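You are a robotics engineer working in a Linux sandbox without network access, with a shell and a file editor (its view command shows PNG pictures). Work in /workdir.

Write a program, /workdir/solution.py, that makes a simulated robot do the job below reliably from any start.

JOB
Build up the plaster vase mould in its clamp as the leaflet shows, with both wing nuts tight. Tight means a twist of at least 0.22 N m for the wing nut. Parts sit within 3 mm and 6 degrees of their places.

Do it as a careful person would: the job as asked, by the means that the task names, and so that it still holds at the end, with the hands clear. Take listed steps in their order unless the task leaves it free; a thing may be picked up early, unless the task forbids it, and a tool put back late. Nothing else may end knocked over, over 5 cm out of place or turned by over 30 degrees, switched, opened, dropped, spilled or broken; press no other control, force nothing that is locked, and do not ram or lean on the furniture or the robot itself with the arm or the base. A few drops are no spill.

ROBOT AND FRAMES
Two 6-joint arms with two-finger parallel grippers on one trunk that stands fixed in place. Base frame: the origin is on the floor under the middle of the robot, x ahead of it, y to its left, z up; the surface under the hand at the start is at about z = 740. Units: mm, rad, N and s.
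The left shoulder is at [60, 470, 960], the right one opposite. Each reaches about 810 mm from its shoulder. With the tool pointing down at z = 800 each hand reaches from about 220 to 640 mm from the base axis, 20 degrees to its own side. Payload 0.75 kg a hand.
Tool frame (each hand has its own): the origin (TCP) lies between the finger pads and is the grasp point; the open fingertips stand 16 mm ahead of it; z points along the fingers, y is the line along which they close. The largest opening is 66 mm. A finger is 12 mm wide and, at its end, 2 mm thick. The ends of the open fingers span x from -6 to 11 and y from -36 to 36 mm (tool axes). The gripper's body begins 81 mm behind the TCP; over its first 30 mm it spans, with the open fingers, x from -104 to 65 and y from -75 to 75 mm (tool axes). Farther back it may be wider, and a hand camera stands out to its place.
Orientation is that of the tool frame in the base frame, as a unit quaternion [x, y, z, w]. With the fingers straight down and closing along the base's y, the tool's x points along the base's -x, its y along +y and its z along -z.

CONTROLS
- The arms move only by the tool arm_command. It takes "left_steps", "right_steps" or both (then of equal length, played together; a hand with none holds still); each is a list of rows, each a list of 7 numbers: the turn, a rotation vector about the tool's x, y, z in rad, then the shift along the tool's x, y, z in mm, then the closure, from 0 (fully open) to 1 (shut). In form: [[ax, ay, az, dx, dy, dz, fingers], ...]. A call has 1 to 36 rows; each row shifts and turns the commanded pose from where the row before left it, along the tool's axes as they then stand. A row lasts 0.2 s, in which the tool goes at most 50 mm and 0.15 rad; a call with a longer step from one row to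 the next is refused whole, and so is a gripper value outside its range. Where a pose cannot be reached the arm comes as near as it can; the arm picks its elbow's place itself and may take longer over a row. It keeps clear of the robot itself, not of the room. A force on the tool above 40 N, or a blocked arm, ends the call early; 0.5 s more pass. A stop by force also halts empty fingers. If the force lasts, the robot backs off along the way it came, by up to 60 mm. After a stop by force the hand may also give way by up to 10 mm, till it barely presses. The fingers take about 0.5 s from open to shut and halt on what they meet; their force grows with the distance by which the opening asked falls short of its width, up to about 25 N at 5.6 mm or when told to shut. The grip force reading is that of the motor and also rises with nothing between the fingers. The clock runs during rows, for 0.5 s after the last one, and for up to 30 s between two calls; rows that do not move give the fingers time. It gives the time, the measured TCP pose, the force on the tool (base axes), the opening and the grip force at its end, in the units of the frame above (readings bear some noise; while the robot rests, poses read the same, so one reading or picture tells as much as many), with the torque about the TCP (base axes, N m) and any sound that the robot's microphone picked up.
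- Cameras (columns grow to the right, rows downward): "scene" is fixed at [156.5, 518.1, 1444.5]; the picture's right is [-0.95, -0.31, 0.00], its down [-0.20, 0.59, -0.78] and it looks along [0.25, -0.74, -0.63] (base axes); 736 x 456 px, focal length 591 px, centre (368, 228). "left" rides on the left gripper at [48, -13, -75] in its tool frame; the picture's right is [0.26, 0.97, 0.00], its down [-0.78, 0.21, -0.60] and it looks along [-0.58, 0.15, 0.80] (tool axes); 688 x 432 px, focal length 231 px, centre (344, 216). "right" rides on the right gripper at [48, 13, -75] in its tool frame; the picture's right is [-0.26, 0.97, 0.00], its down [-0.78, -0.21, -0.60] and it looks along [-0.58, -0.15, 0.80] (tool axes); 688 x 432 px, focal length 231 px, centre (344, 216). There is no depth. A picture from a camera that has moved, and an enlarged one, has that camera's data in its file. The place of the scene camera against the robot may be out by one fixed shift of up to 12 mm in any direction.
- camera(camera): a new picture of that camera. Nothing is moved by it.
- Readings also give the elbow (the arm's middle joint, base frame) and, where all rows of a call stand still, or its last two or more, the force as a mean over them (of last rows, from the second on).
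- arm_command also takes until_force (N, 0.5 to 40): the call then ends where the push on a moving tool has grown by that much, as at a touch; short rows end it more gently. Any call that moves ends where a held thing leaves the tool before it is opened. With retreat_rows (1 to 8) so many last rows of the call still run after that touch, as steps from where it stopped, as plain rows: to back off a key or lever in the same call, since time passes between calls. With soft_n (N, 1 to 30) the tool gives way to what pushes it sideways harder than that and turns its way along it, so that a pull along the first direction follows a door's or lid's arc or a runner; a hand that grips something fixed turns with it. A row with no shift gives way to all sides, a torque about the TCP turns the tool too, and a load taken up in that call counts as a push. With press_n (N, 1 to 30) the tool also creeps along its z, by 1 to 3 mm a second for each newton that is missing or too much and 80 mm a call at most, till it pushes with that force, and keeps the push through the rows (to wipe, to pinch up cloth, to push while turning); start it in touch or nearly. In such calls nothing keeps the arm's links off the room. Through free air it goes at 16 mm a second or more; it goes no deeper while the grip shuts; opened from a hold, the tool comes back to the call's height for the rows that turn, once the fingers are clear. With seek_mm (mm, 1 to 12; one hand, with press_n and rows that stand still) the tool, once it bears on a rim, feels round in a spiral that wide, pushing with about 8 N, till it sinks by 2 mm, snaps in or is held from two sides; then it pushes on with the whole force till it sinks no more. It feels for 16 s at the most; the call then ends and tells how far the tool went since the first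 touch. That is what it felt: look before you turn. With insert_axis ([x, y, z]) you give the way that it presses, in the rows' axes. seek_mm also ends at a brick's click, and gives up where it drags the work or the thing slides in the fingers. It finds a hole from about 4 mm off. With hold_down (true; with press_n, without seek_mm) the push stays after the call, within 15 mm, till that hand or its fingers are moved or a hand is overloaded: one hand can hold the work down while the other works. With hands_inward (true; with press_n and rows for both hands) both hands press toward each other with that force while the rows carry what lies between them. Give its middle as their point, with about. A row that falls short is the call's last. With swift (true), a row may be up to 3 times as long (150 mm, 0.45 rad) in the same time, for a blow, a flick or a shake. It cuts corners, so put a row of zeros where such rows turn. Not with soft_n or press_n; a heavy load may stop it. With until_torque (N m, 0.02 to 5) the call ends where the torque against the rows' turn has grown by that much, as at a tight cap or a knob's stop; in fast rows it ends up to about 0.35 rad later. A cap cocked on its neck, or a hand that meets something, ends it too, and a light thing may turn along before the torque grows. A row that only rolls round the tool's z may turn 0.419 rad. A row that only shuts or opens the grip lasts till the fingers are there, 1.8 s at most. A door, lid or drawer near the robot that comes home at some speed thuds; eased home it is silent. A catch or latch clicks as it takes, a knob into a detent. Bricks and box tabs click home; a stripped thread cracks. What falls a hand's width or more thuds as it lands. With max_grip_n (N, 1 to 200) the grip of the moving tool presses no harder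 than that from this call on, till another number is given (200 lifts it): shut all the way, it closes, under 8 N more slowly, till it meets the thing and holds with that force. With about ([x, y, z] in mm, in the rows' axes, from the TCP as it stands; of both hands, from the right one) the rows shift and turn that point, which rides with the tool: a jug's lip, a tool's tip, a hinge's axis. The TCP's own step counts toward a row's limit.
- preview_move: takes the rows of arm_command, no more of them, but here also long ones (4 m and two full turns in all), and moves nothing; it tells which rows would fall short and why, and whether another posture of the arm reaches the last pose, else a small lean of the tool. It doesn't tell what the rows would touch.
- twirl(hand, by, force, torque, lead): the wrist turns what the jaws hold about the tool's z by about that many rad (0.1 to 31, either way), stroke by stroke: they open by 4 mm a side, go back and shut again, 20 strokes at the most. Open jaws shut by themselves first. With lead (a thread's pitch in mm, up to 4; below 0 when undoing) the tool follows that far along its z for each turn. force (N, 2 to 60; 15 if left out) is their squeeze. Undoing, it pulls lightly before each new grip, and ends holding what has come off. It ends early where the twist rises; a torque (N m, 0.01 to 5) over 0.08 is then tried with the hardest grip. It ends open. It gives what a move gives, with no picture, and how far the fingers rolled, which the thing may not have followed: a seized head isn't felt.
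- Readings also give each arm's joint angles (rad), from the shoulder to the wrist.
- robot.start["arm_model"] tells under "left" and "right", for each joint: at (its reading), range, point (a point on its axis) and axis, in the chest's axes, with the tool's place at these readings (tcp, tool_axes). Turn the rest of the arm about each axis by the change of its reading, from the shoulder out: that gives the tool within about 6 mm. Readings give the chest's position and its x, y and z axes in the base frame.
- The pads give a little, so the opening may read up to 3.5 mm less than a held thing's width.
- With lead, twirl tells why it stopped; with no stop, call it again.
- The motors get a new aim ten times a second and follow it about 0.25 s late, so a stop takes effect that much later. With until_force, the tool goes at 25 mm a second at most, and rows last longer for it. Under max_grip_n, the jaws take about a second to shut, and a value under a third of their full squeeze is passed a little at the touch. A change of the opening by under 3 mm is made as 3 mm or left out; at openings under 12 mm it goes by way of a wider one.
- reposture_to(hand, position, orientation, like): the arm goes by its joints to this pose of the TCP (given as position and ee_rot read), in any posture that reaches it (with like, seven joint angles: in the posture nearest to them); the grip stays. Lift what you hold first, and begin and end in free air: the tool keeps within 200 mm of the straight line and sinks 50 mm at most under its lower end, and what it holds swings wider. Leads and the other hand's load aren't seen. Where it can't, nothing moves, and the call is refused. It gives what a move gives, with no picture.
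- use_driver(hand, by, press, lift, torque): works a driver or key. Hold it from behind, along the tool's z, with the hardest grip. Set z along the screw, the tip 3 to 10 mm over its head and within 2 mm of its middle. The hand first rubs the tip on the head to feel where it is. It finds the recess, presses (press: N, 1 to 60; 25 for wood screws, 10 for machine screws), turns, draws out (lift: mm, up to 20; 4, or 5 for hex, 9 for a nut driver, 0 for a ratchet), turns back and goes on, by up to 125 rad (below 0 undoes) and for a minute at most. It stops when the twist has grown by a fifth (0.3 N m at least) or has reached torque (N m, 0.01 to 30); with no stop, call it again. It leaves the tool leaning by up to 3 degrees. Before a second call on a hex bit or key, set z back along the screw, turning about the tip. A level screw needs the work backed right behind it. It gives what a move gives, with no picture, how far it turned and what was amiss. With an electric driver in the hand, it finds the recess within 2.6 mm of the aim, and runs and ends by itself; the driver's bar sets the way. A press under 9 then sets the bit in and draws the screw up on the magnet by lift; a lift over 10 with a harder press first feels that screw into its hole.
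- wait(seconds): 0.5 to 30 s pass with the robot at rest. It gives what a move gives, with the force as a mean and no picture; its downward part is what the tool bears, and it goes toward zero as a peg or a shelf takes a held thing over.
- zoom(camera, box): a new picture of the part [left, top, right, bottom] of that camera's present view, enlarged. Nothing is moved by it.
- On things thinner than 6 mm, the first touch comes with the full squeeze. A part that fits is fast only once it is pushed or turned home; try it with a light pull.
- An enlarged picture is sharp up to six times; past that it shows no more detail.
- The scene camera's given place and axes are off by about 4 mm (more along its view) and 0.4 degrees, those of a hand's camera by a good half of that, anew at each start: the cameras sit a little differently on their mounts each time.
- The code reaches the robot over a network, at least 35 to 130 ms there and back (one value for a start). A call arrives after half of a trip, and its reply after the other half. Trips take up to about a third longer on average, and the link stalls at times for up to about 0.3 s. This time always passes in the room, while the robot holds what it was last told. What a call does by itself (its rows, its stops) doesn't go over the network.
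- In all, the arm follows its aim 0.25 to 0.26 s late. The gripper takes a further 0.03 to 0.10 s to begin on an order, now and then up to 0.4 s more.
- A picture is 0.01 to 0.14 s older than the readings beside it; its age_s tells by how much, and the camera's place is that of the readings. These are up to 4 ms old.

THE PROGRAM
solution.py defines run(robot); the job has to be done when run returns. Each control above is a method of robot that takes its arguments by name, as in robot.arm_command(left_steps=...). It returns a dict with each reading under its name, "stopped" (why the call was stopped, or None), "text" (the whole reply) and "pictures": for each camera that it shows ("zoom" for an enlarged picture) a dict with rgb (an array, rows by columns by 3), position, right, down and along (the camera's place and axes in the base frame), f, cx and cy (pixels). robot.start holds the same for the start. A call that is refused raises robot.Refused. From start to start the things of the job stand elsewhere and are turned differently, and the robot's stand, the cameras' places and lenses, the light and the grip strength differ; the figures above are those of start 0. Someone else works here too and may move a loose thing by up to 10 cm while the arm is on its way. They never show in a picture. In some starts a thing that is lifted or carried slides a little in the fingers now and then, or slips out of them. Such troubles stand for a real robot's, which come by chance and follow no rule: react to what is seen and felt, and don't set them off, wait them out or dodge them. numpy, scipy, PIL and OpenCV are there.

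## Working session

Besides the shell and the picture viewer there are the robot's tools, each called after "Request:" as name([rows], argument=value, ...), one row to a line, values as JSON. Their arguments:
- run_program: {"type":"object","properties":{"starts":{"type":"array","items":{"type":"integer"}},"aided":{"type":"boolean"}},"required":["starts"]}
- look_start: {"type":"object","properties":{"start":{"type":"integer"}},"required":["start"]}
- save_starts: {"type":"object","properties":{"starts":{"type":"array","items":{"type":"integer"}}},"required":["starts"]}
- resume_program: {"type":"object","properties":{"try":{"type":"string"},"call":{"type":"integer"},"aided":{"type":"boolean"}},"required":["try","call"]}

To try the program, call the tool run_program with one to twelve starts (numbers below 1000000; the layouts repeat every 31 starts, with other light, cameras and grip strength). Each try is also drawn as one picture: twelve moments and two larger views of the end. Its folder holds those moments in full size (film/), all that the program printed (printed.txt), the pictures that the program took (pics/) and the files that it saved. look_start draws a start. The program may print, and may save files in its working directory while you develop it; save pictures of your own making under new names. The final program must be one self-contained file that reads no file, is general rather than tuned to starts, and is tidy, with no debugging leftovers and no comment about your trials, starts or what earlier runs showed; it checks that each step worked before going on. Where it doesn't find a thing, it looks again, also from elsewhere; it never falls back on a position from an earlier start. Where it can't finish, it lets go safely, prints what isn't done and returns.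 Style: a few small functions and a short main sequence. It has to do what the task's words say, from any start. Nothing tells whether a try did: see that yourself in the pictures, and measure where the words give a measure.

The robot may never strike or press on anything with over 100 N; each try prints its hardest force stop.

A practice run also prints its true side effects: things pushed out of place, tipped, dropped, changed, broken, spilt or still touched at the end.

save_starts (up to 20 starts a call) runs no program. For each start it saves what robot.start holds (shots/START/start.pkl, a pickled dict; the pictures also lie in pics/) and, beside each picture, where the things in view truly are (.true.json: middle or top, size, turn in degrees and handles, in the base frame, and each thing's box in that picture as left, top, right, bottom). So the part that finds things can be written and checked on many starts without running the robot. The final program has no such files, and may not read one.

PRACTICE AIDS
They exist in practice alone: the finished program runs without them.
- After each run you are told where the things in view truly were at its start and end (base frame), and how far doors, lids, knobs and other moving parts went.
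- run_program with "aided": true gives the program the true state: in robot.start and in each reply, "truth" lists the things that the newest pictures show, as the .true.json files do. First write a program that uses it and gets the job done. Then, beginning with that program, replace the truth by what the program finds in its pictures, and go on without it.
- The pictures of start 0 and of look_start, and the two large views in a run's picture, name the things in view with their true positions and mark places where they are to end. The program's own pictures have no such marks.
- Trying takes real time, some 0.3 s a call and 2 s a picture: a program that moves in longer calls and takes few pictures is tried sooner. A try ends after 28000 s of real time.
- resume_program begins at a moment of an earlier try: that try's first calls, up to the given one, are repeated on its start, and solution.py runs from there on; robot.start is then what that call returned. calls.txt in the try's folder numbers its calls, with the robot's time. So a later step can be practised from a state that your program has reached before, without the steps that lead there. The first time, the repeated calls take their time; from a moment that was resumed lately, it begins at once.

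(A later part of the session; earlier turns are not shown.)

```bash
cd /workdir && cat src/s1*.py src/s2*.py src/s3*.py
```

```text
"""Builds the plaster vase mould in its clamp and tightens both wing nuts.

Every part has a small edge model. The hand cameras fit these models, and one
filter keeps both the parts' poses and each arm's true kinematics up to date.
Units: mm and rad. Poses are 4 x 4 matrices, or stacks of them.
"""
import collections
import contextlib
import functools
import itertools

import cv2
import numpy as np
from numpy.linalg import inv, norm
from scipy.spatial import ConvexHull
from scipy.spatial.transform import Rotation

TABLE = 740.0
OPEN = 66.0
TIPS = np.array([3.0, 0, 12])
ROD_X, ROD_TOP = 82.0, 162.0
SNUG, TIGHT = .25, .4
X, Y, Z = 0, 1, 2
PI = np.pi
DEG = PI / 180


class Trouble(Exception):
    """A step did not work."""


class Slid(Trouble):
    """The held thing has moved in the fingers, so that its way has to be planned anew."""


class NoWay(Trouble):
    """No chain of grasps brings a thing to its place."""


# ------------------------------------------------------------------ poses

def shift(x=0.0, y=0.0, z=0.0):
    p = np.stack(np.broadcast_arrays(x, y, z), -1)
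    T = np.tile(np.eye(4), p.shape[:-1] + (1, 1))
    T[..., :3, 3] = p
    return T


def turn(axis, angle):
    T = np.tile(np.eye(4), np.shape(angle) + (1, 1))
    i, j = (axis + 1) % 3, (axis + 2) % 3
    T[..., i, i] = T[..., j, j] = np.cos(angle)
    T[..., j, i] = np.sin(angle)
    T[..., i, j] = -T[..., j, i]
    return T


def pose(v):
    """Pose from a shift and a rotation vector."""
    v = np.array(v, float)
    T = shift(v[..., 0], v[..., 1], v[..., 2])
    T[..., :3, :3] = Rotation.from_rotvec(v[..., 3:]).as_matrix()
    return T


def vector(T):
    """Shift and rotation vector of a pose."""
    return np.concatenate([T[..., :3, 3], Rotation.from_matrix(T[..., :3, :3]).as_rotvec()], -1)


def nudge(T, v):
    """T shifted, and turned about its own origin, along the outer axes."""
    D = pose(v)
    out = D @ T
    out[..., :3, 3] = T[..., :3, 3] + D[..., :3, 3]
    return out


def apply(T, points):
    return points @ np.swapaxes(T[..., :3, :3], -1, -2) + T[..., None, :3, 3]


def line(A, B, step=5.0):
    """Poses along the straight way from A to B, without A."""
    v = np.r_[B[:3, 3] - A[:3, 3], vector(B @ inv(A))[3:]]
    n = int(max(norm(v[:3]), 150 * norm(v[3:])) / step) + 1
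    return nudge(A, np.arange(1, n + 1)[:, None] / n * v)


def heading(T):
    return np.arctan2(T[..., 1, 0], T[..., 0, 0])


def wrap(angle, period=2 * PI):
    return (angle + period / 2) % period - period / 2


# ----------------------------------------------------------------- shapes

def rect(x0, x1, y0, y1, z):
    return np.array([[x0, y0, z], [x1, y0, z], [x1, y1, z], [x0, y1, z]], float)


def box(a, b, z):
    return rect(-a, a, -b, b, z)


def ring(r, z, x=0, y=0, n=24):
    a = np.arange(n) * 2 * PI / n
    return np.c_[x + r * np.cos(a), y + r * np.sin(a), np.full(n, z)]


def sample(a, b, step):
    """Points along the segments from a to b, and the segment that each lies on."""
    counts = np.maximum(1, np.round(norm(b - a, axis=1) / step)).astype(int)
    i = np.repeat(np.arange(len(a)), counts)
    t = np.concatenate([(np.arange(c) + .5) / c for c in counts])
    return a[i] + t[:, None] * (b - a)[i], i


class Shape:
    """Edges for the cameras to match, and convex solids that hide and obstruct."""

    def __init__(self, colour=None, top=np.inf):
        self.colour, self.top = colour, top
        self.edges, self.solids, self.corners, self.wires = [], [], [], []

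    def outline(self, points, facing=(0, 0, 1), closed=True):
        """Edges drawn on a face."""
        points = np.array(points, float)
        pairs = list(zip(points, np.roll(points, -1, 0)))
        self.edges += [(a, b, facing, facing, True) for a, b in (pairs if closed else pairs[:-1])]

    def block(self, low, high, edges="", solid=True, hole=False):
        """The solid between two rings. edges names its Low, High and Side edges that show;
        a small letter stands for those that show only in outline."""
        low, high = np.array(low), np.array(high)
        middle = (low.mean(0) + high.mean(0)) / 2
        sides = np.cross(np.roll(low, -1, 0) - low, high - low)
        sides *= np.sign(((low - middle) * sides).sum(1))[:, None] * (-1 if hole else 1)
        up = np.tile(high.mean(0) - middle, (len(low), 1))
        kinds = {"l": (low, np.roll(low, -1, 0), sides, -up), "h": (high, np.roll(high, -1, 0), sides, up),
                 "s": (low, high, sides, np.roll(sides, 1, 0))}
        for letter in edges:
            self.edges += [(*edge, letter.isupper()) for edge in zip(*kinds[letter.lower()])]
        if solid and not hole:
            corners = np.vstack([low, high])
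            planes = np.unique(ConvexHull(corners).equations.round(4), axis=0)
            self.solids.append((planes, corners.min(0), corners.max(0)))
            self.corners.append(corners)
            self.wires += [sample(a, b, 7)[0] for a, b, _, _ in kinds.values()] + [corners]

    def done(self, step=2.0):
        self.wire = np.vstack(self.wires)
        self.low, self.high = self.wire.min(0), self.wire.max(0)
        self.middle = (self.low + self.high) / 2
        self.radius = norm(self.wire - self.middle, axis=1).max()
        if self.edges:
            a, b, one, other, sharp = (np.array(column) for column in zip(*self.edges))
            points, i = sample(a, b, step)
            mixed = np.argsort(np.arange(len(i)) * .618034 % 1)
            i, self.points, self.step = i[mixed], points[mixed], step
            self.edge, self.along = i, ((b - a) / norm(b - a, axis=1)[:, None])[i]
            self.faces, self.sharp = np.array([one[i], other[i]], float), sharp[i]
        return self

    def lowest(self, T):
        """How far the shape is above the table at poses T."""
        return (T[..., 2, :3] @ np.vstack(self.corners).T).min(-1) + T[..., 2, 3] - TABLE

    def facing(self, eye, which=slice(None)):
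        """Which edge points are turned towards an eye, or each of several."""
        one, other = (eye @ F.T > (F * self.points[which]).sum(1) for F in self.faces[:, which])
        return (one != other) | (one & self.sharp[which])

    def hides(self, points, eye, grow=-.15):
        hidden = np.zeros(len(points), bool)
        for planes, _, _ in self.solids:
            a, b = (p @ planes[:, :3].T + planes[:, 3] - grow for p in (points, eye))
            t = a / np.where(a == b, 1e-9, a - b)
            enter = np.where(a > 0, np.where(b > 0, 2, t), 0).max(1)
            hidden |= enter < np.where((a <= 0) & (b > 0), t, 1).min(1)
        return hidden

    def gaps(self, points, limit):
        """For each row of points, about its least distance from the solids, if under limit."""
        gaps = np.full(len(points), float(limit))
        rows, columns = np.nonzero(((points > self.low - limit) & (points < self.high + limit)).all(-1))
        points = points[rows, columns]
        for planes, low, high in self.solids:
            near = ((points > low - limit) & (points < high + limit)).all(-1)
            np.minimum.at(gaps, rows[near], (points[near] @ planes[:, :3].T + planes[:, 3]).max(1))
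        return gaps


def clamp_shape():
    s = Shape("wood", top=18)
    s.block(box(104.6, 61.7, 0), box(104.6, 61.7, 17), "LHS")
    s.block(box(66.9, 50.9, 17), box(66.9, 50.9, 25.2), "LHS")
    s.outline(box(59, 42.8, 25.2))
    for x in (-ROD_X, ROD_X):
        s.block(ring(3.8, 24, x, n=12), ring(3.8, 131.4, x, n=12), "s")
        s.block(ring(3.7, 139, x, n=12), ring(3.7, ROD_TOP - 1.5, x, n=12), "hs")
        for z in (17, 131.4):
            s.block(ring(7.4, z, x, n=6), ring(7.4, z + 6.6, x, n=6), "LHs")
        for y in (-49.1, 49.1):
            s.outline(ring(3.8, 18.3, 92.2 * np.sign(x), y, 12))
    return s.done()


def foot_shape():
    s = Shape("plaster", top=18)
    s.block(box(56.2, 40.2, 0), box(56.2, 40.2, 17.2), "LS")
    s.block(ring(18, 17.2), ring(18, 26.8), "LHs")
    for side in (-1, 1):
        s.block(*(rect(side * x, side * 56.2, -40.2, 40.2, z) for x, z in ((44.4, 17.2), (46.3, 24.4))), "HS")
        s.outline([[-44.4, side * 40.2, 17.2], [44.4, side * 40.2, 17.2]], closed=False)
    return s.done()


def half_shape():
    s = Shape("plaster")
    levels = [(44, 40, 0), (44, 40, 44.6), (41.1, 37.2, 44.6), (41.1, 37.2, 61.5), (39.2, 35.2, 80)]
    for low, high, edges in ((0, 1, "LS"), (2, 3, "S"), (3, 4, "S")):
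        s.block(*(rect(-x, x, 0, y, z) for x, y, z in (levels[low], levels[high])), edges, solid=low == 0)
    for side in (-1, 1):
        s.block(rect(side * 15, side * 40.5, 0, 36.6, 44), rect(side * 15, side * 39.2, 0, 35.2, 80))
    s.block(rect(-15, 15, 15, 36.6, 44), rect(-15, 15, 15, 35.2, 80))
    s.outline(rect(-44, 44, 0, 40, 44.6)[[1, 2, 3, 0]], closed=False)
    s.outline([*rect(-39.2, 39.2, 0, 35.2, 80)[[1, 2, 3, 0]], [-36.5, 0, 80], [-32.5, 4, 80], [-28.5, 0, 80],
               *ring(15, 78.3)[12::-1], [28.8, 0, 80], [32.5, -3.7, 80], [36.2, 0, 80]])
    s.outline([[32.5, -3.7, 0], [32.5, -3.7, 80]], (0, -1, 0), closed=False)
    return s.done()


def band_shape():
    s = Shape("blue")
    s.block(box(45.4, 41.5, .3), box(45.4, 41.5, 15.5), "lhs", solid=False)
    s.block(box(42.5, 38.4, .3), box(41.8, 38, 15.5), "lh", hole=True)
    for side in (-1, 1):
        for wall in ((-45.4, 45.4, side * 38.4, side * 41.5), (side * 42.5, side * 45.4, -41.5, 41.5)):
            s.block(rect(*wall, .3), rect(*wall, 15.5))
        s.block(*(rect(-6.6, 6.6, 1, 15, side * y)[:, [0, 2, 1]] for y in (40, 60.5)), "hs")
    return s.done()


def collar_shape():
    s = Shape("plaster")
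    s.block(ring(27.05, 7.3, n=36), ring(27.05, 28.7, n=36), "LHs")
    s.block(ring(14.5, 0), ring(14.5, 7.3), "ls")
    s.outline(ring(18.8, 28.7))
    return s.done()


def bar_shape():
    s = Shape("wood")
    s.block(box(100, 23, 0), box(100, 23, 13.7), "LHS")
    for r, x in ((4.6, -ROD_X), (13.7, 0), (4.6, ROD_X)):
        s.outline(ring(r, 13.7, x))
        s.outline(ring(r, 0, x), (0, 0, -1))
    return s.done()


def nut_shape():
    s = Shape("brass")
    s.block(ring(8.45, 0), ring(8.45, 11), "lhs")
    s.outline(ring(4.3, 11, n=12))
    s.outline(ring(4.3, 0, n=12), (0, 0, -1))
    wing = (7.5, 3), (17.3, 8.3), (19.1, 18.1), (17.6, 20.6), (12.3, 20.3), (7.25, 11.6)
    for side in (-1, 1):
        s.block(*([[side * x, y, z] for x, z in wing] for y in (-1.8, 1.8)), "lhs")
    return s.done(1.0)


@functools.lru_cache(64)
def finger_shape(opening):
    """The fingers in their tool frame."""
    s = Shape()
    levels = [(-1.7, 8, 0, 1.8, 16.44), (-16.1, 16.1, 4, 19.9, -24), (-23.5, 19, 4.5, 25, -36),
              (-29, 28, 5.5, 26.5, -46), (-29, 28, 5.5, 26.5, -56), (-20, 20, 3, 26.5, -76)]
    for side in (-1, 1):
        rings = [rect(x0, x1, side * (opening / 2 + y0), side * (opening / 2 + y1), z) for x0, x1, y0, y1, z in levels]
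        for k in range(len(rings) - 1):
            s.block(rings[k], rings[k + 1], "" if k else "ls")
    return s.done(1.0)


def body_shape():
    """The gripper's body, its camera and the wrist in the tool frame, with a margin."""
    s = Shape()
    for x0, x1, y, z0, z1 in ((-28, 33, 79, -77, -105), (-48, 48, 45, -97, -245),
                              (-110, -45, 27, -93, -155), (40, 71, 33, -65, -112)):
        s.block(rect(x0, x1, -y, y, z0), rect(x0, x1, -y, y, z1))
    return s.done()


@functools.lru_cache(4)
def fence_shape(back):
    """Room kept free round the work, measured from the clamp along the base's axes: the leaflets
    from back onwards, the other tools on the left and the slab roller on the right."""
    s = Shape()
    s.block(rect(back, 400, -265, 165, 0), rect(back + 135, 400, -265, 165, 270))
    s.block(rect(260, 400, 165, 600, 0), rect(165, 400, 165, 600, 275))
    for *ground, height in ((-110, 260, 320, 600, 35), (38, 72, 363, 397, 189),
                            (39, 74, -700, -266, 102), (60, 400, -700, -360, 140)):
        s.block(rect(*ground, 0), rect(*ground, height))
    s.wires = s.corners
    return s.done()

# ------------------------------------------------------------------- arms

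class Arm:
    """One arm: its kinematics, what is known of their errors, and its motion."""

    SPREAD = np.r_[[.05] * 6, [.05] * 4, [4] * 3, [.008] * 3, 1.8, 1.8, 4, [.005] * 3, [1] * 3, [.004] * 3]
    ZERO, FLEX, BASE, MOUNT, DRIFT = slice(0, 6), slice(6, 10), slice(10, 16), slice(16, 22), slice(22, 28)
    SAG, PLAY = np.array([0, -.008, 0, 0, 0, 0]), np.array([.003, .019, .005, .004, .004, .003])

    def __init__(self, robot, side):
        self.robot, self.side, self.sign, self.view = robot, side, 1 if side == "left" else -1, None
        start, model = robot.start, robot.start["arm_model"][side]
        shoulder, elbow, wrist = np.array(model["point"])[[1, 3, 5]]
        self.base = shift(*(shoulder + start["chest position"]))
        self.links = norm(elbow - shoulder), norm(wrist - elbow), norm(model["tcp"] - wrist)
        self.error = np.zeros(len(self.SPREAD))
        self.read(start)
        joints = [0, 1, 3, 4, 5, 6]
        zero = (self.q - np.array(start[side + "_joint angles"])[joints]) * [0, 1, 1, 0, 0, 0]
        self.low, self.high = np.array(model["range"])[joints].T + zero + [[.07], [-.07]]
        self.low[[2, 4]] = .3, .3
        self.aim, self.closure, self.held, self.grasp = self.q.copy(), 0.0, None, None
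        self.sag, self.way = self.SAG, np.zeros(6)
        self.lens = inv(self.forward(self.q)) @ camera_pose(start["pictures"][side])

    def frames(self, q):
        """Frames of the shoulder, elbow, forearm, wrist and tool at joint angles q."""
        q = np.moveaxis(q, -1, 0)
        shoulder = self.base @ turn(Z, q[0]) @ turn(Y, q[1])
        elbow = shoulder @ shift(z=self.links[0]) @ turn(Y, q[2])
        forearm = elbow @ shift(z=self.links[1]) @ turn(Z, q[3])
        wrist = forearm @ turn(Y, q[4])
        return shoulder, elbow, forearm, wrist, wrist @ turn(Z, q[5]) @ shift(z=self.links[2])

    def forward(self, q):
        return self.frames(q)[-1]

    def inverse(self, T):
        a, b, hand = self.links
        x, y, z = np.moveaxis(T[..., :3, 3] - hand * T[..., :3, 2] - self.base[:3, 3], -1, 0)
        bend = np.arccos(np.clip((x * x + y * y + z * z - a * a - b * b) / (2 * a * b), -1, 1))
        pan = np.arctan2(y, x)
        lift = np.arctan2(np.hypot(x, y), z) - np.arctan2(b * np.sin(bend), a + b * np.cos(bend))
        W = turn(Y, -lift - bend) @ turn(Z, -pan) @ T
        return np.stack([pan, lift, bend, np.arctan2(W[..., 1, 2], W[..., 0, 2]),
                         np.arccos(np.clip(W[..., 2, 2], -1, 1)), np.arctan2(W[..., 2, 1], -W[..., 2, 0])], -1)

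    def slack(self, q, error):
        """How far the joints truly stand from their readings: wrong zeros and bending under weight."""
        frames = self.frames(q)
        weight = frames[-1][..., :3, 3] - 120 * frames[-1][..., :3, 2]
        lever = [(np.cross(weight - F[..., :3, 3], [0, 0, -1]) * F[..., :3, axis]).sum(-1)
                 for F, axis in zip(frames, (Y, Y, Z, Y))]
        out = error[..., self.ZERO] + 0 * q
        out[..., 1:5] += error[..., self.FLEX] * np.stack(lever, -1) / 500
        return out

    def footing(self, error):
        return self.base @ pose(error[..., self.BASE]) @ inv(self.base)

    def tool(self, q=None, error=None):
        """True pose of the tool at readings q."""
        q, error = self.q if q is None else q, self.error if error is None else error
        return self.footing(error) @ self.forward(q + self.slack(q, error)) @ pose(error[..., self.DRIFT])

    def joints(self, T):
        """Readings at which the tool truly stands at T, and whether the arm can go there."""
        true = self.inverse(inv(self.footing(self.error)) @ T @ inv(pose(self.error[self.DRIFT])))
        q = true - self.slack(true - self.slack(true, self.error), self.error)
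        return q, ((q > self.low) & (q < self.high)).all(-1) & (true[..., 2] > .1)

    def read(self, reply):
        T = shift(*reply[self.side + "_position"])
        T[:3, :3] = Rotation.from_quat(reply[self.side + "_ee_rot"]).as_matrix()
        self.reply, self.q = reply, self.inverse(T)
        self.width, self.twist = reply[self.side + "_gripper_width"], -T[:3, 2] @ reply[self.side + "_ft_torque"]

    def rows(self, aim):
        """Rows that take the joints' aim to a new one."""
        limit = .4 if np.allclose(aim[:5], self.aim[:5], atol=1e-9) else .14
        for count in itertools.count(2):
            T = self.forward(np.linspace(self.aim, aim, count))
            steps = vector(inv(T[:-1]) @ T[1:]).round(7)
            if norm(steps[:, :3], axis=1).max() < 45 and norm(steps[:, 3:], axis=1).max() < limit:
                self.aim = np.array(aim)
                return [[*v[3:], *v[:3], self.closure] for v in steps.tolist()]

    def send(self, aims, **options):
        """Plays joint aims as rows. Returns why it was stopped, or None."""
        rows = [row for aim in aims for row in self.rows(aim)]
        for i in range(0, len(rows), 36):
            self.read(self.robot.arm_command(**{self.side + "_steps": rows[i:i + 36]}, **options))
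            if self.reply["stopped"]:
                self.aim = self.q.copy()
                return self.reply["stopped"]
        return None

    def lag(self):
        """How far the joints rest from their aim, beyond their friction."""
        return self.aim - self.q - self.PLAY * self.way

    def settle(self, share):
        """Learns the sag in free air. Too large a lag means that the robot has changed the aim itself."""
        self.sag = self.sag + share * (self.lag() - self.sag)
        if (abs(self.lag() - self.SAG) > [.02, .045, .03, .025, .025, .025]).any():
            self.aim, self.sag = self.aim - self.lag() + self.SAG, self.SAG

    def follow(self, path, touching=False, **options):
        """Drives the joints along a path, aiming past it by their friction and sag."""
        aims = []
        for step, q in zip(np.diff([self.q, *path], axis=0), path):
            self.way = np.clip(self.way + step / .002, -1, 1)
            aims.append(q + self.sag + self.PLAY * self.way)
        stopped = self.send([*aims, aims[-1]], **options)
        if stopped and not options:
            raise Trouble(f"the {self.side} arm was stopped: {stopped}")
        if not stopped and not touching:
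            self.settle(.6)
        return stopped

    def move(self, *poses, step=8.0, **options):
        """Goes straight from pose to pose."""
        poses = [self.tool(), *poses]
        path, possible = self.joints(np.concatenate([line(A, B, step) for A, B in zip(poses, poses[1:])]))
        if abs(np.diff([self.q, *path], axis=0)).max() > 1 or not np.isfinite(path).all():
            raise Trouble(f"the {self.side} arm cannot go straight there")
        return self.follow(np.clip(path, self.low - [.03, .03, .03, .03, .1, .03], self.high + .03), **options)

    def offset(self, T, point, q=None):
        """The shift of a point of the tool, and the turn, that would bring the tool to T."""
        now = self.tool(q)
        return np.concatenate([(apply(T, point[None]) - apply(now, point[None]))[..., 0, :],
                               vector(T @ inv(now))[..., 3:]], -1)

    def trim(self, T, point, within, tries=8):
        """Corrects the pose until each part of its offset lies within the given bounds.
        The joints move by jerks, so the finer ones do most of it."""
        jerk = np.array([.003, .006, .013, .006, .009, .005])
        for _ in range(tries):
            miss = self.offset(T, point) / within
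            if abs(miss).max() < 1 or abs(self.lag() - self.sag).max() > .035:
                break
            J = (miss - self.offset(T, point, self.q + 1e-4 * np.eye(6)) / within).T / 1e-4
            choices = []
            for used in itertools.product((0, 1), repeat=6):
                K = J * used
                step = np.linalg.solve(K.T @ K + 200 * np.eye(6), K.T @ miss)
                left = ((miss - K @ step) ** 2).sum() + ((K * jerk) ** 2).sum() / 12 + 200 * step @ step
                choices.append((left, used, step))
            step = min(choices[1:])[2]
            step *= min(1, .04 / abs(step).max())
            way = np.where(abs(step) > 1e-6, np.sign(step), self.way)
            aim = self.aim + step + self.PLAY * (way - self.way)
            self.way = way
            if self.send([aim, aim]):
                raise Trouble(f"the {self.side} arm was stopped: {self.reply['stopped']}")
        return abs(self.offset(T, point) / within).max() < 1

    def raised(self, q, up):
        """Joints q with the hand raised by the shoulder alone, which moves it without sideways jerks."""
        return q - np.multiply.outer(up, np.eye(6)[1]) / norm((self.forward(q) - self.base)[:2, 3])

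    def sink(self, depth):
        """Lowers the hand by the shoulder alone, till it has gone that deep or bears lightly on something."""
        floor = self.tool()[2, 3] - depth
        self.follow(self.raised(self.q, -np.linspace(0, depth, int(abs(depth) / 2) + 2)[1:]), touching=True)
        for _ in range(2):
            if self.tool()[2, 3] > floor + 1.5:
                self.send(self.raised(self.aim, [-1.5, -3, -3]))

    def roll(self, by, **options):
        """Turns the last joint alone, slowly. Returns why it was stopped, or None."""
        turns = np.linspace(0, by, int(abs(by) / .13) + 2)[1:]
        self.way[5] = np.sign(by)
        return self.send(self.aim + np.outer([*turns, by], np.eye(6)[5]), **options)

    def grip(self, opening, force=200):
        self.closure = float(np.clip(1 - opening / OPEN, 0, 1))
        self.send([self.aim] * 3, max_grip_n=force)


def camera_pose(picture):
    T = shift(*picture["position"])
    T[:3, :3] = Rotation.from_matrix(np.transpose([picture[k] for k in ("right", "down", "along")])).as_matrix()
    return T
```

```bash
cd /workdir && cat src/s4*.py src/s5*.py src/s6*.py
```

```text
# ----------------------------------------------------------------- vision

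class View:
    """One picture, prepared for matching edges."""

    def __init__(self, picture):
        self.f, self.centre = picture["f"], np.array([picture["cx"], picture["cy"]]) - .5
        self.rgb = cv2.GaussianBlur(np.asarray(picture["rgb"], np.float32), (0, 0), .7) + 4
        self.image = 16 * np.sqrt(self.rgb)
        self.size = np.array(self.rgb.shape[1::-1])
        smooth = cv2.GaussianBlur(self.image, (0, 0), .8).clip(0, 255).astype(np.uint8)
        gx, gy = (cv2.Sobel(smooth, cv2.CV_32F, *d) for d in ((1, 0), (0, 1)))
        slope = np.arctan2(2 * (gx * gy).sum(2), (gx * gx - gy * gy).sum(2)) / 2 + PI / 2
        edge = cv2.Canny(smooth, 16, 28, L2gradient=True) > 0
        self.distance = np.array([cv2.distanceTransform(
            np.uint8(~(edge & (abs(wrap(slope - k * PI / 8, PI)) < .3))), cv2.DIST_L2, 3) for k in range(8)])

    def project(self, points):
        return self.f * points[..., :2] / np.maximum(points[..., 2:], 1) + self.centre

    def inside(self, pixels):
        return ((pixels > 3) & (pixels < self.size - 4)).all(-1)

    def index(self, pixels):
        return tuple(np.moveaxis(np.clip(pixels + .5, 0, self.size - 1).astype(int), -1, 0)[::-1])

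    def trace(self, shape, M, which):
        """Pixels of some edge points of a shape at camera poses M, and the edges' directions there."""
        pixels = self.project(apply(M, shape.points[which]))
        return pixels, self.project(apply(M, shape.points[which] + shape.along[which])) - pixels

    def closeness(self, shape, M, which, blur):
        """For each pose and edge point: from 0 to 1, how near an edge of the same direction lies."""
        pixels, along = self.trace(shape, M, which)
        slope = np.round(np.arctan2(along[..., 1], along[..., 0]) * 8 / PI).astype(int) % 8
        return self.inside(pixels) / (1 + (self.distance[(slope, *self.index(pixels))] / blur) ** 2)

    def match(self, shape, M, which, reach):
        """For each edge point: how many pixels off the nearest clear edge lies, how clear it is,
        and how that offset changes as the shape moves."""
        pixels, along = self.trace(shape, M, which)
        spacing = norm(along, axis=1) + 1e-9
        along /= spacing[:, None]
        normal = along[:, ::-1] * [1, -1]
        k = np.arange(-reach - 1.5, reach + 1.6, .5)
        across = pixels[:, None] + k[:, None] * normal[:, None]
        profile = sum(cv2.remap(self.image, np.float32(across + s * along[:, None]), None, cv2.INTER_LINEAR,
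                                borderMode=cv2.BORDER_REPLICATE) for s in (-1.5, 0, 1.5)) / 3
        step = norm(profile[:, 2:] - profile[:, :-2], axis=2) / 3 ** .5
        before, here, after, k = step[:, :-2], step[:, 1:-1], step[:, 2:], k[2:-2]
        merit = (here >= after) * (here > before) * (here > 2) * np.sqrt(np.minimum(here, 25))
        merit = merit * np.exp(-.5 * (k / (.6 * reach)) ** 2)
        best = np.arange(len(pixels)), merit.argmax(1)
        a, b, c = before[best], here[best], after[best]
        offset = k[best[1]] + .5 * np.clip(.5 * (a - c) / np.minimum(a - 2 * b + c, -1e-6), -1, 1)
        weight = (merit[best] > 0) * np.sqrt(np.minimum(b, 12) / 12) * np.minimum(1, spacing * shape.step / 4)
        P = apply(M, shape.points[which])
        pull = np.c_[normal, -(normal * P[:, :2]).sum(1) / P[:, 2]] * self.f / P[:, 2:] @ M[:3, :3]
        return offset, weight, np.c_[pull, np.cross(shape.points[which], pull)]


def visible(view, shape, M, blockers):
    """Edge points of a shape that the picture shows. blockers are (shape, camera pose, margin)."""
    points = apply(M, shape.points)
    which = np.flatnonzero(shape.facing(inv(M)[:3, 3]) & (points[:, 2] > 20) & view.inside(view.project(points)))
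    for other, N, margin in [(shape, M, -.15), *blockers]:
        back = inv(N)
        which = which[~other.hides(apply(back, points[which]), back[:3, 3], margin)]
    return which


def climb(view, shape, M, root, which):
    """Coarse search among the poses M @ pose(root @ u), with u of unit spread. Returns the best u."""
    random, best = np.random.default_rng(0), np.zeros((1, 6))
    pixels = view.trace(shape, M @ pose(np.vstack([np.zeros(6), root.T])), which[:60])[0]
    spread = np.sqrt(((pixels[1:] - pixels[0]) ** 2).sum((0, 2)).mean())
    width = 1.0
    while spread * width > 1.5:
        count = int(np.clip(150 * spread * width, 300, 4000))
        u = np.vstack([best, best[random.integers(len(best), size=count)] + width * random.normal(size=(count, 6))])
        score = view.closeness(shape, M @ pose(u @ root.T), which[:120], 1 + spread * width / 5).mean(1)
        best = u[np.argsort(.004 * (u * u).sum(1) - score)[:12]]
        width /= 2
    return best[0]


def normal_equations(offset, weight, J, edge):
    """Least squares for matched edge points, of which those on one edge share part of their error."""
    A, shared = np.c_[J, offset], weight * (np.unique(edge)[:, None] == edge)
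    N = A.T * weight @ A - (shared @ A).T / (shared.sum(1) + .25 ** -2) @ (shared @ A)
    return N[:6, :6], N[:6, 6]


Fit = collections.namedtuple("Fit", "H b support evidence")


def fit(view, shape, M, covariance, blockers, first_blockers):
    """Fits a shape, thought to lie at camera pose M. Gives the information matrix and vector for its
    offset from M and the share of its edges found; or None if it is out of sight."""
    which = visible(view, shape, M, first_blockers)
    if len(which) < 25:
        return None
    root = np.linalg.cholesky(covariance + 1e-12 * np.eye(6))
    u = climb(view, shape, M, root, which)
    for reach in (4, 3, 2.5, 2, 2):
        found = M @ pose(root @ u)
        if reach in (4, 2.5):
            which = visible(view, shape, found, blockers)
            if len(which) < 25:
                return None
        offset, weight, J = view.match(shape, found, which, reach)
        support = np.mean((weight > 0) & (abs(offset) < 1.2))
        H, b = normal_equations(offset, weight / (1 + (offset / (.35 * reach)) ** 2) ** 2 / .5 ** 2, J, shape.edge[which])
        b = b + H @ root @ u
        u = np.linalg.solve(root.T @ H @ root + np.eye(6), root.T @ b)
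    trust = inv(np.eye(6) + H * np.repeat([.15, .0015], 3) ** 2)
    return Fit(trust @ H, trust @ b, support, (support - .5) * len(which))


# ------------------------------------------------------------------ world

LYING = shift(z=8.45) @ turn(X, PI / 2)
NUT_RESTS = [LYING, np.eye(4), LYING @ turn(Z, .36), LYING @ turn(Z, -.36),
             shift(y=-11) @ turn(X, .6) @ shift(y=11) @ LYING]


class Thing:
    """A part. Its pose is in the base frame, or in its holder's tool frame; None while it is lost.
    rests are the ways it can lie on the table; until it is disturbed it lies in the first."""

    def __init__(self, name, shape, rests=(np.eye(4),)):
        self.name, self.shape, self.rests = name, shape, rests
        self.pose = self.holder = self.slot = self.seat = None
        self.support, self.relays, self.placed, self.disturbed = 0.0, 0, False, False

    def on_table(self, spread):
        """Spread of its pose where it lies loose."""
        rolls = self.disturbed and len(self.rests) > 1
        return [spread, spread, .6, 2, 2, spread + 12, 12] if rolls else [spread, spread, .2, .2, .2, spread]


class World:
    """What is known of the arms and the things, with one covariance for all of it."""

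    def __init__(self, robot):
        self.robot = robot
        self.arms = [Arm(robot, side) for side in ("right", "left")]
        self.clamp, self.foot = Thing("clamp", clamp_shape()), Thing("foot piece", foot_shape())
        self.halves = [Thing("mould half", half_shape()) for _ in range(2)]
        self.band, self.collar = Thing("band", band_shape()), Thing("collar", collar_shape())
        self.bar = Thing("bar", bar_shape())
        self.nuts = [Thing("wing nut", nut_shape(), NUT_RESTS) for _ in range(2)]
        self.things = [self.clamp, self.bar, self.band, self.foot, *self.halves, self.collar, *self.nuts]
        self.fingers = Thing("fingers", None)
        start = 0
        for item in [*self.arms, *self.things, self.fingers]:
            item.slot = np.arange(start, start + (len(Arm.SPREAD) if item in self.arms else 6))
            start += len(item.slot)
        self.covariance = np.diag(np.r_[Arm.SPREAD, Arm.SPREAD, np.zeros(start - 2 * len(Arm.SPREAD))] ** 2)
        self.back = 136
        self.last = {arm: arm.tool() for arm in self.arms}

    def put(self, thing, T, spread, holder=None):
        """Takes a thing to be at T, give or take spread: mm along and degrees about the outer axes,
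        and perhaps degrees about its own z."""
        thing.pose, thing.holder = T, holder
        self.covariance[thing.slot, :] = self.covariance[:, thing.slot] = 0
        self.loosen(thing, spread)

    def loosen(self, thing, spread):
        """Allows for a thing having moved; one that is held turns about the fingertips."""
        axes = np.vstack([np.diag(np.repeat([1, DEG], 3)), np.r_[0, 0, 0, DEG * thing.pose[:3, 2]]])
        root = np.array(spread)[:, None] * axes[:len(spread)]
        if thing.holder:
            root[3:, :3] = np.cross(root[3:, 3:], thing.pose[:3, 3] - TIPS)
        self.covariance[np.ix_(thing.slot, thing.slot)] += root.T @ root

    def where(self, thing):
        return thing.holder.tool() @ thing.pose if thing.holder else thing.pose

    def camera(self, arm):
        return arm.tool() @ arm.lens @ pose(arm.error[Arm.MOUNT])

    def other(self, arm):
        return self.arms[arm is self.arms[0]]

    def relative(self, arm, thing):
        """A thing's pose before an arm's camera, and how it changes with the filter's state."""
        slots = np.r_[self.arms[0].slot, self.arms[1].slot, thing.slot]
        steps = 1e-5 * np.eye(len(slots) + 1, len(slots), -1)
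        error = {a: a.error + steps[:, a.slot] for a in self.arms}
        T = nudge(thing.pose, steps[:, -6:])
        if thing.holder:
            T = thing.holder.tool(error=error[thing.holder]) @ T
        M = inv(arm.tool(error=error[arm]) @ arm.lens @ pose(error[arm][:, Arm.MOUNT])) @ T
        G = np.zeros((6, len(self.covariance)))
        G[:, slots] = vector(inv(M[0]) @ M[1:]).T / 1e-5
        return M[0], G

    def blockers(self, arm, but=None):
        back = inv(self.camera(arm))
        found = [(t.shape, back @ self.where(t), .5) for t in self.things if t.pose is not None and t is not but]
        hands = [a for a in self.arms if (a.held or a is arm) and not (but is self.fingers and a is but.holder)]
        return [(finger_shape(a.width), back @ a.tool(), 1.5) for a in hands] + found

    def compare(self, arm, thing, anew=False):
        """Fits one thing in an arm's last picture; None if it is out of sight. anew also tries it
        as if nothing but the fingers hid it, for it may lie elsewhere than thought."""
        M, G = self.relative(arm, thing)
        blockers = self.blockers(arm, thing)
        fits = [fit(arm.view, thing.shape, M, G @ self.covariance @ G.T, blockers, first)
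                for first in (blockers, blockers[:1])[:1 + anew]]
        return max(filter(None, fits), key=lambda found: found.evidence, default=None), G

    def measure(self, arm, thing, anew=False):
        """Learns from a thing in an arm's last picture. Returns whether it is there; None if it is out of sight."""
        found, G = self.compare(arm, thing, anew)
        thing.support = found.support if found else 0.0
        if thing.support > .5:
            self.learn(G, found.H, found.b)
        return found and found.support > .5

    def choose(self, arm, thing, guesses):
        """Takes that one of some (pose, spread, bonus) which an arm's last picture bears out best.
        Returns whether the thing is clearly there."""
        def merit(guess):
            self.put(thing, *guess[:2])
            found = self.compare(arm, thing)[0]
            return guess[2] - np.log(1.05 - found.support) if found else -np.inf

        self.put(thing, *max(guesses, key=merit)[:2])
        self.measure(arm, thing)
        return thing.support > .6

    def learn(self, G, H, b):
        P = self.covariance
        gain = P @ G.T @ inv(np.eye(6) + H @ G @ P @ G.T)
        P = P - gain @ H @ G @ P
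        self.covariance, change = (P + P.T) / 2, gain @ b
        for other in self.arms:
            other.error += change[other.slot]
        for other in self.things:
            if other.pose is not None:
                other.pose = nudge(other.pose, change[other.slot])

    def moved(self, arm):
        """Lets the local part of an arm's error fade with the way since its last picture."""
        v = vector(inv(self.last[arm]) @ arm.tool())
        keep, slot = np.exp(-.05 - (norm(v[:3]) + 150 * norm(v[3:])) / 200), arm.slot[Arm.DRIFT]
        arm.error[Arm.DRIFT] *= keep
        self.covariance[slot, :] *= keep
        self.covariance[:, slot] *= keep
        self.covariance[slot, slot] += (1 - keep ** 2) * Arm.SPREAD[Arm.DRIFT] ** 2
        self.last[arm] = arm.tool()

    def doubt(self, arm):
        """Allows for an arm standing farther from its place than usual."""
        slot = arm.slot[Arm.DRIFT]
        self.covariance[slot, slot] += (3 * Arm.SPREAD[Arm.DRIFT]) ** 2

    def see(self, arm, anew=None):
        """Measures all that should be in an arm's last picture, nearest first. Returns which things were there."""
        other, eye = self.other(arm), self.camera(arm)
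        if other.held:
            self.doubt(other)
        for hand in [arm] * (not arm.held) + [other] * bool(other.held):
            self.fingers.shape = finger_shape(hand.width)
            self.put(self.fingers, np.eye(4), [.1, .1, .1, .05, .05, .05], hand)
            self.measure(arm, self.fingers)
        known = sorted((t for t in self.things if t.pose is not None), key=lambda t: norm((self.where(t) - eye)[:3, 3]))
        return {thing: self.measure(arm, thing, thing is anew) for thing in known}


# ----------------------------------------------------------------- search

class Shot:
    """A picture with its camera's pose, split by colour for searching."""

    def __init__(self, world, arm, zone):
        view = self.view = arm.view
        self.back = inv(world.camera(arm))
        self.anchor = None if world.clamp.pose is None else self.back @ world.clamp.pose
        self.open = ~self.cover(finger_shape(arm.width), self.back @ arm.tool())
        table = view.project(apply(self.back, lattice(zone, 10, TABLE)))
        table = view.index(table[view.inside(table) & self.open[view.index(table)]])
        level = np.median(view.rgb[table], 0) if len(table[0]) else view.rgb.mean((0, 1))
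        r, g, b = np.moveaxis(np.log(view.rgb / level), 2, 0)
        warm, green = r - b, g - (r + b) / 2
        self.colours = {"blue": warm < -.5, "wood": (abs(warm - .62) < .33) & (green < .13),
                        "brass": (warm > .5) & (green > .14), "plaster": (r + g + b > .6) & (abs(warm) < .22)}

    def cover(self, shape, M):
        mask = silhouette([self.view.project(apply(M, corners)) for corners in shape.corners], self.view.size[::-1])
        return cv2.dilate(mask, np.ones((5, 5))) > 0

    def focus(self, world, colour):
        """Prepares a search for a colour, leaving out the known things that have it."""
        if self.anchor is not None:
            self.back = self.anchor @ inv(world.clamp.pose)
        self.free = self.open.copy()
        for thing in world.things:
            if thing.shape.colour == colour and thing.pose is not None and not thing.holder:
                self.free &= ~self.cover(thing.shape, self.back @ thing.pose)
        self.mask = self.colours[colour] & self.free
        self.near = cv2.dilate(np.uint8(self.mask), np.ones((7, 7))) > 0

    def votes(self, shape, T, count, blur):
        """For each pose: how many of some edge points find an edge of the right colour, and how many could."""
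        M, which = self.back @ T, slice(count)
        eyes = -np.einsum("kji,kj->ki", M[:, :3, :3], M[:, :3, 3])
        pixels = self.view.project(apply(M, shape.points[which]))
        index = self.view.index(pixels)
        shown = shape.facing(eyes, which) & self.view.inside(pixels) & self.free[index]
        found = self.view.closeness(shape, M, which, blur) * (.4 + .6 * self.near[index])
        return np.array([(found * shown).sum(1), shown.sum(1)])


def silhouette(solids, size):
    mask = np.zeros(size, np.uint8)
    for pixels in solids:
        cv2.fillConvexPoly(mask, cv2.convexHull(np.int32(pixels.clip(-9999, 9999).round())), 1)
    return mask


def lattice(zone, step, z):
    (x0, y0), (x1, y1) = zone
    x, y = np.mgrid[x0:x1:step, y0:y1:step]
    return np.c_[x.ravel(), y.ravel(), np.full(x.size, z)]


def likely_places(shape, rest, shots, zone):
    """Poses on the table at which the pictures show a patch of a thing's colour and outline."""
    centre, step = apply(rest, shape.middle[None])[0], np.clip(shape.radius / 10, 3, 7)
    points = lattice(zone, step, TABLE + min(apply(rest, shape.wire)[:, 2].max(), shape.top))
    coloured, shown = np.zeros((2, len(points)))
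    for shot in shots:
        pixels = shot.view.project(apply(shot.back, points))
        inside, index = shot.view.inside(pixels), shot.view.index(pixels)
        coloured, shown = coloured + (inside & shot.mask[index]), shown + (inside & shot.free[index])
    share = (coloured / (shown + .3)).reshape(len(np.unique(points[:, 0])), -1)
    yaws = np.linspace(0, 2 * PI, int(max(24, shape.radius / 1.8)), endpoint=False)
    turned, n = turn(Z, yaws) @ shift(*-centre[:2]) @ rest, int(1.3 * shape.radius / step)
    stamps = [silhouette([apply(T, c)[:, 1::-1] / step + n for c in shape.corners], (2 * n + 1,) * 2) for T in turned]
    match = np.array([cv2.filter2D(share, -1, s - s.mean(), borderType=cv2.BORDER_CONSTANT) for s in stamps])
    yaw, place = np.divmod(np.argsort(-match, None)[:6000], len(points))
    return shift(*points[place, :2].T, TABLE) @ turned[yaw]


def search(world, thing, shots, zone):
    """The pose on the table that explains the pictures best, and its score from 0 to 1."""
    shape, random = thing.shape, np.random.default_rng(0)
    for shot in shots:
        shot.focus(world, shape.colour)
    T = np.concatenate([likely_places(shape, rest, shots, zone) for rest in thing.rests[:None if thing.disturbed else 1]])
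    for count, blur, keep, step in ((60, 3, 150, 3), (100, 2, 40, 1.5), (200, 1.5, 10, .8), (400, 1.2, 1, 0)):
        found, shown = sum(shot.votes(shape, T, count, blur) for shot in shots)
        score = found / (shown + .06 * count)
        best = np.argsort(-score)[:keep]
        steps = random.normal(size=(16 * len(best), 6)) * step * [1, 1, 0, 0, 0, 1.5 / shape.radius]
        T = np.concatenate([T[best], nudge(np.repeat(T[best], 16, 0), steps)])
    return T[0], score.max()
```

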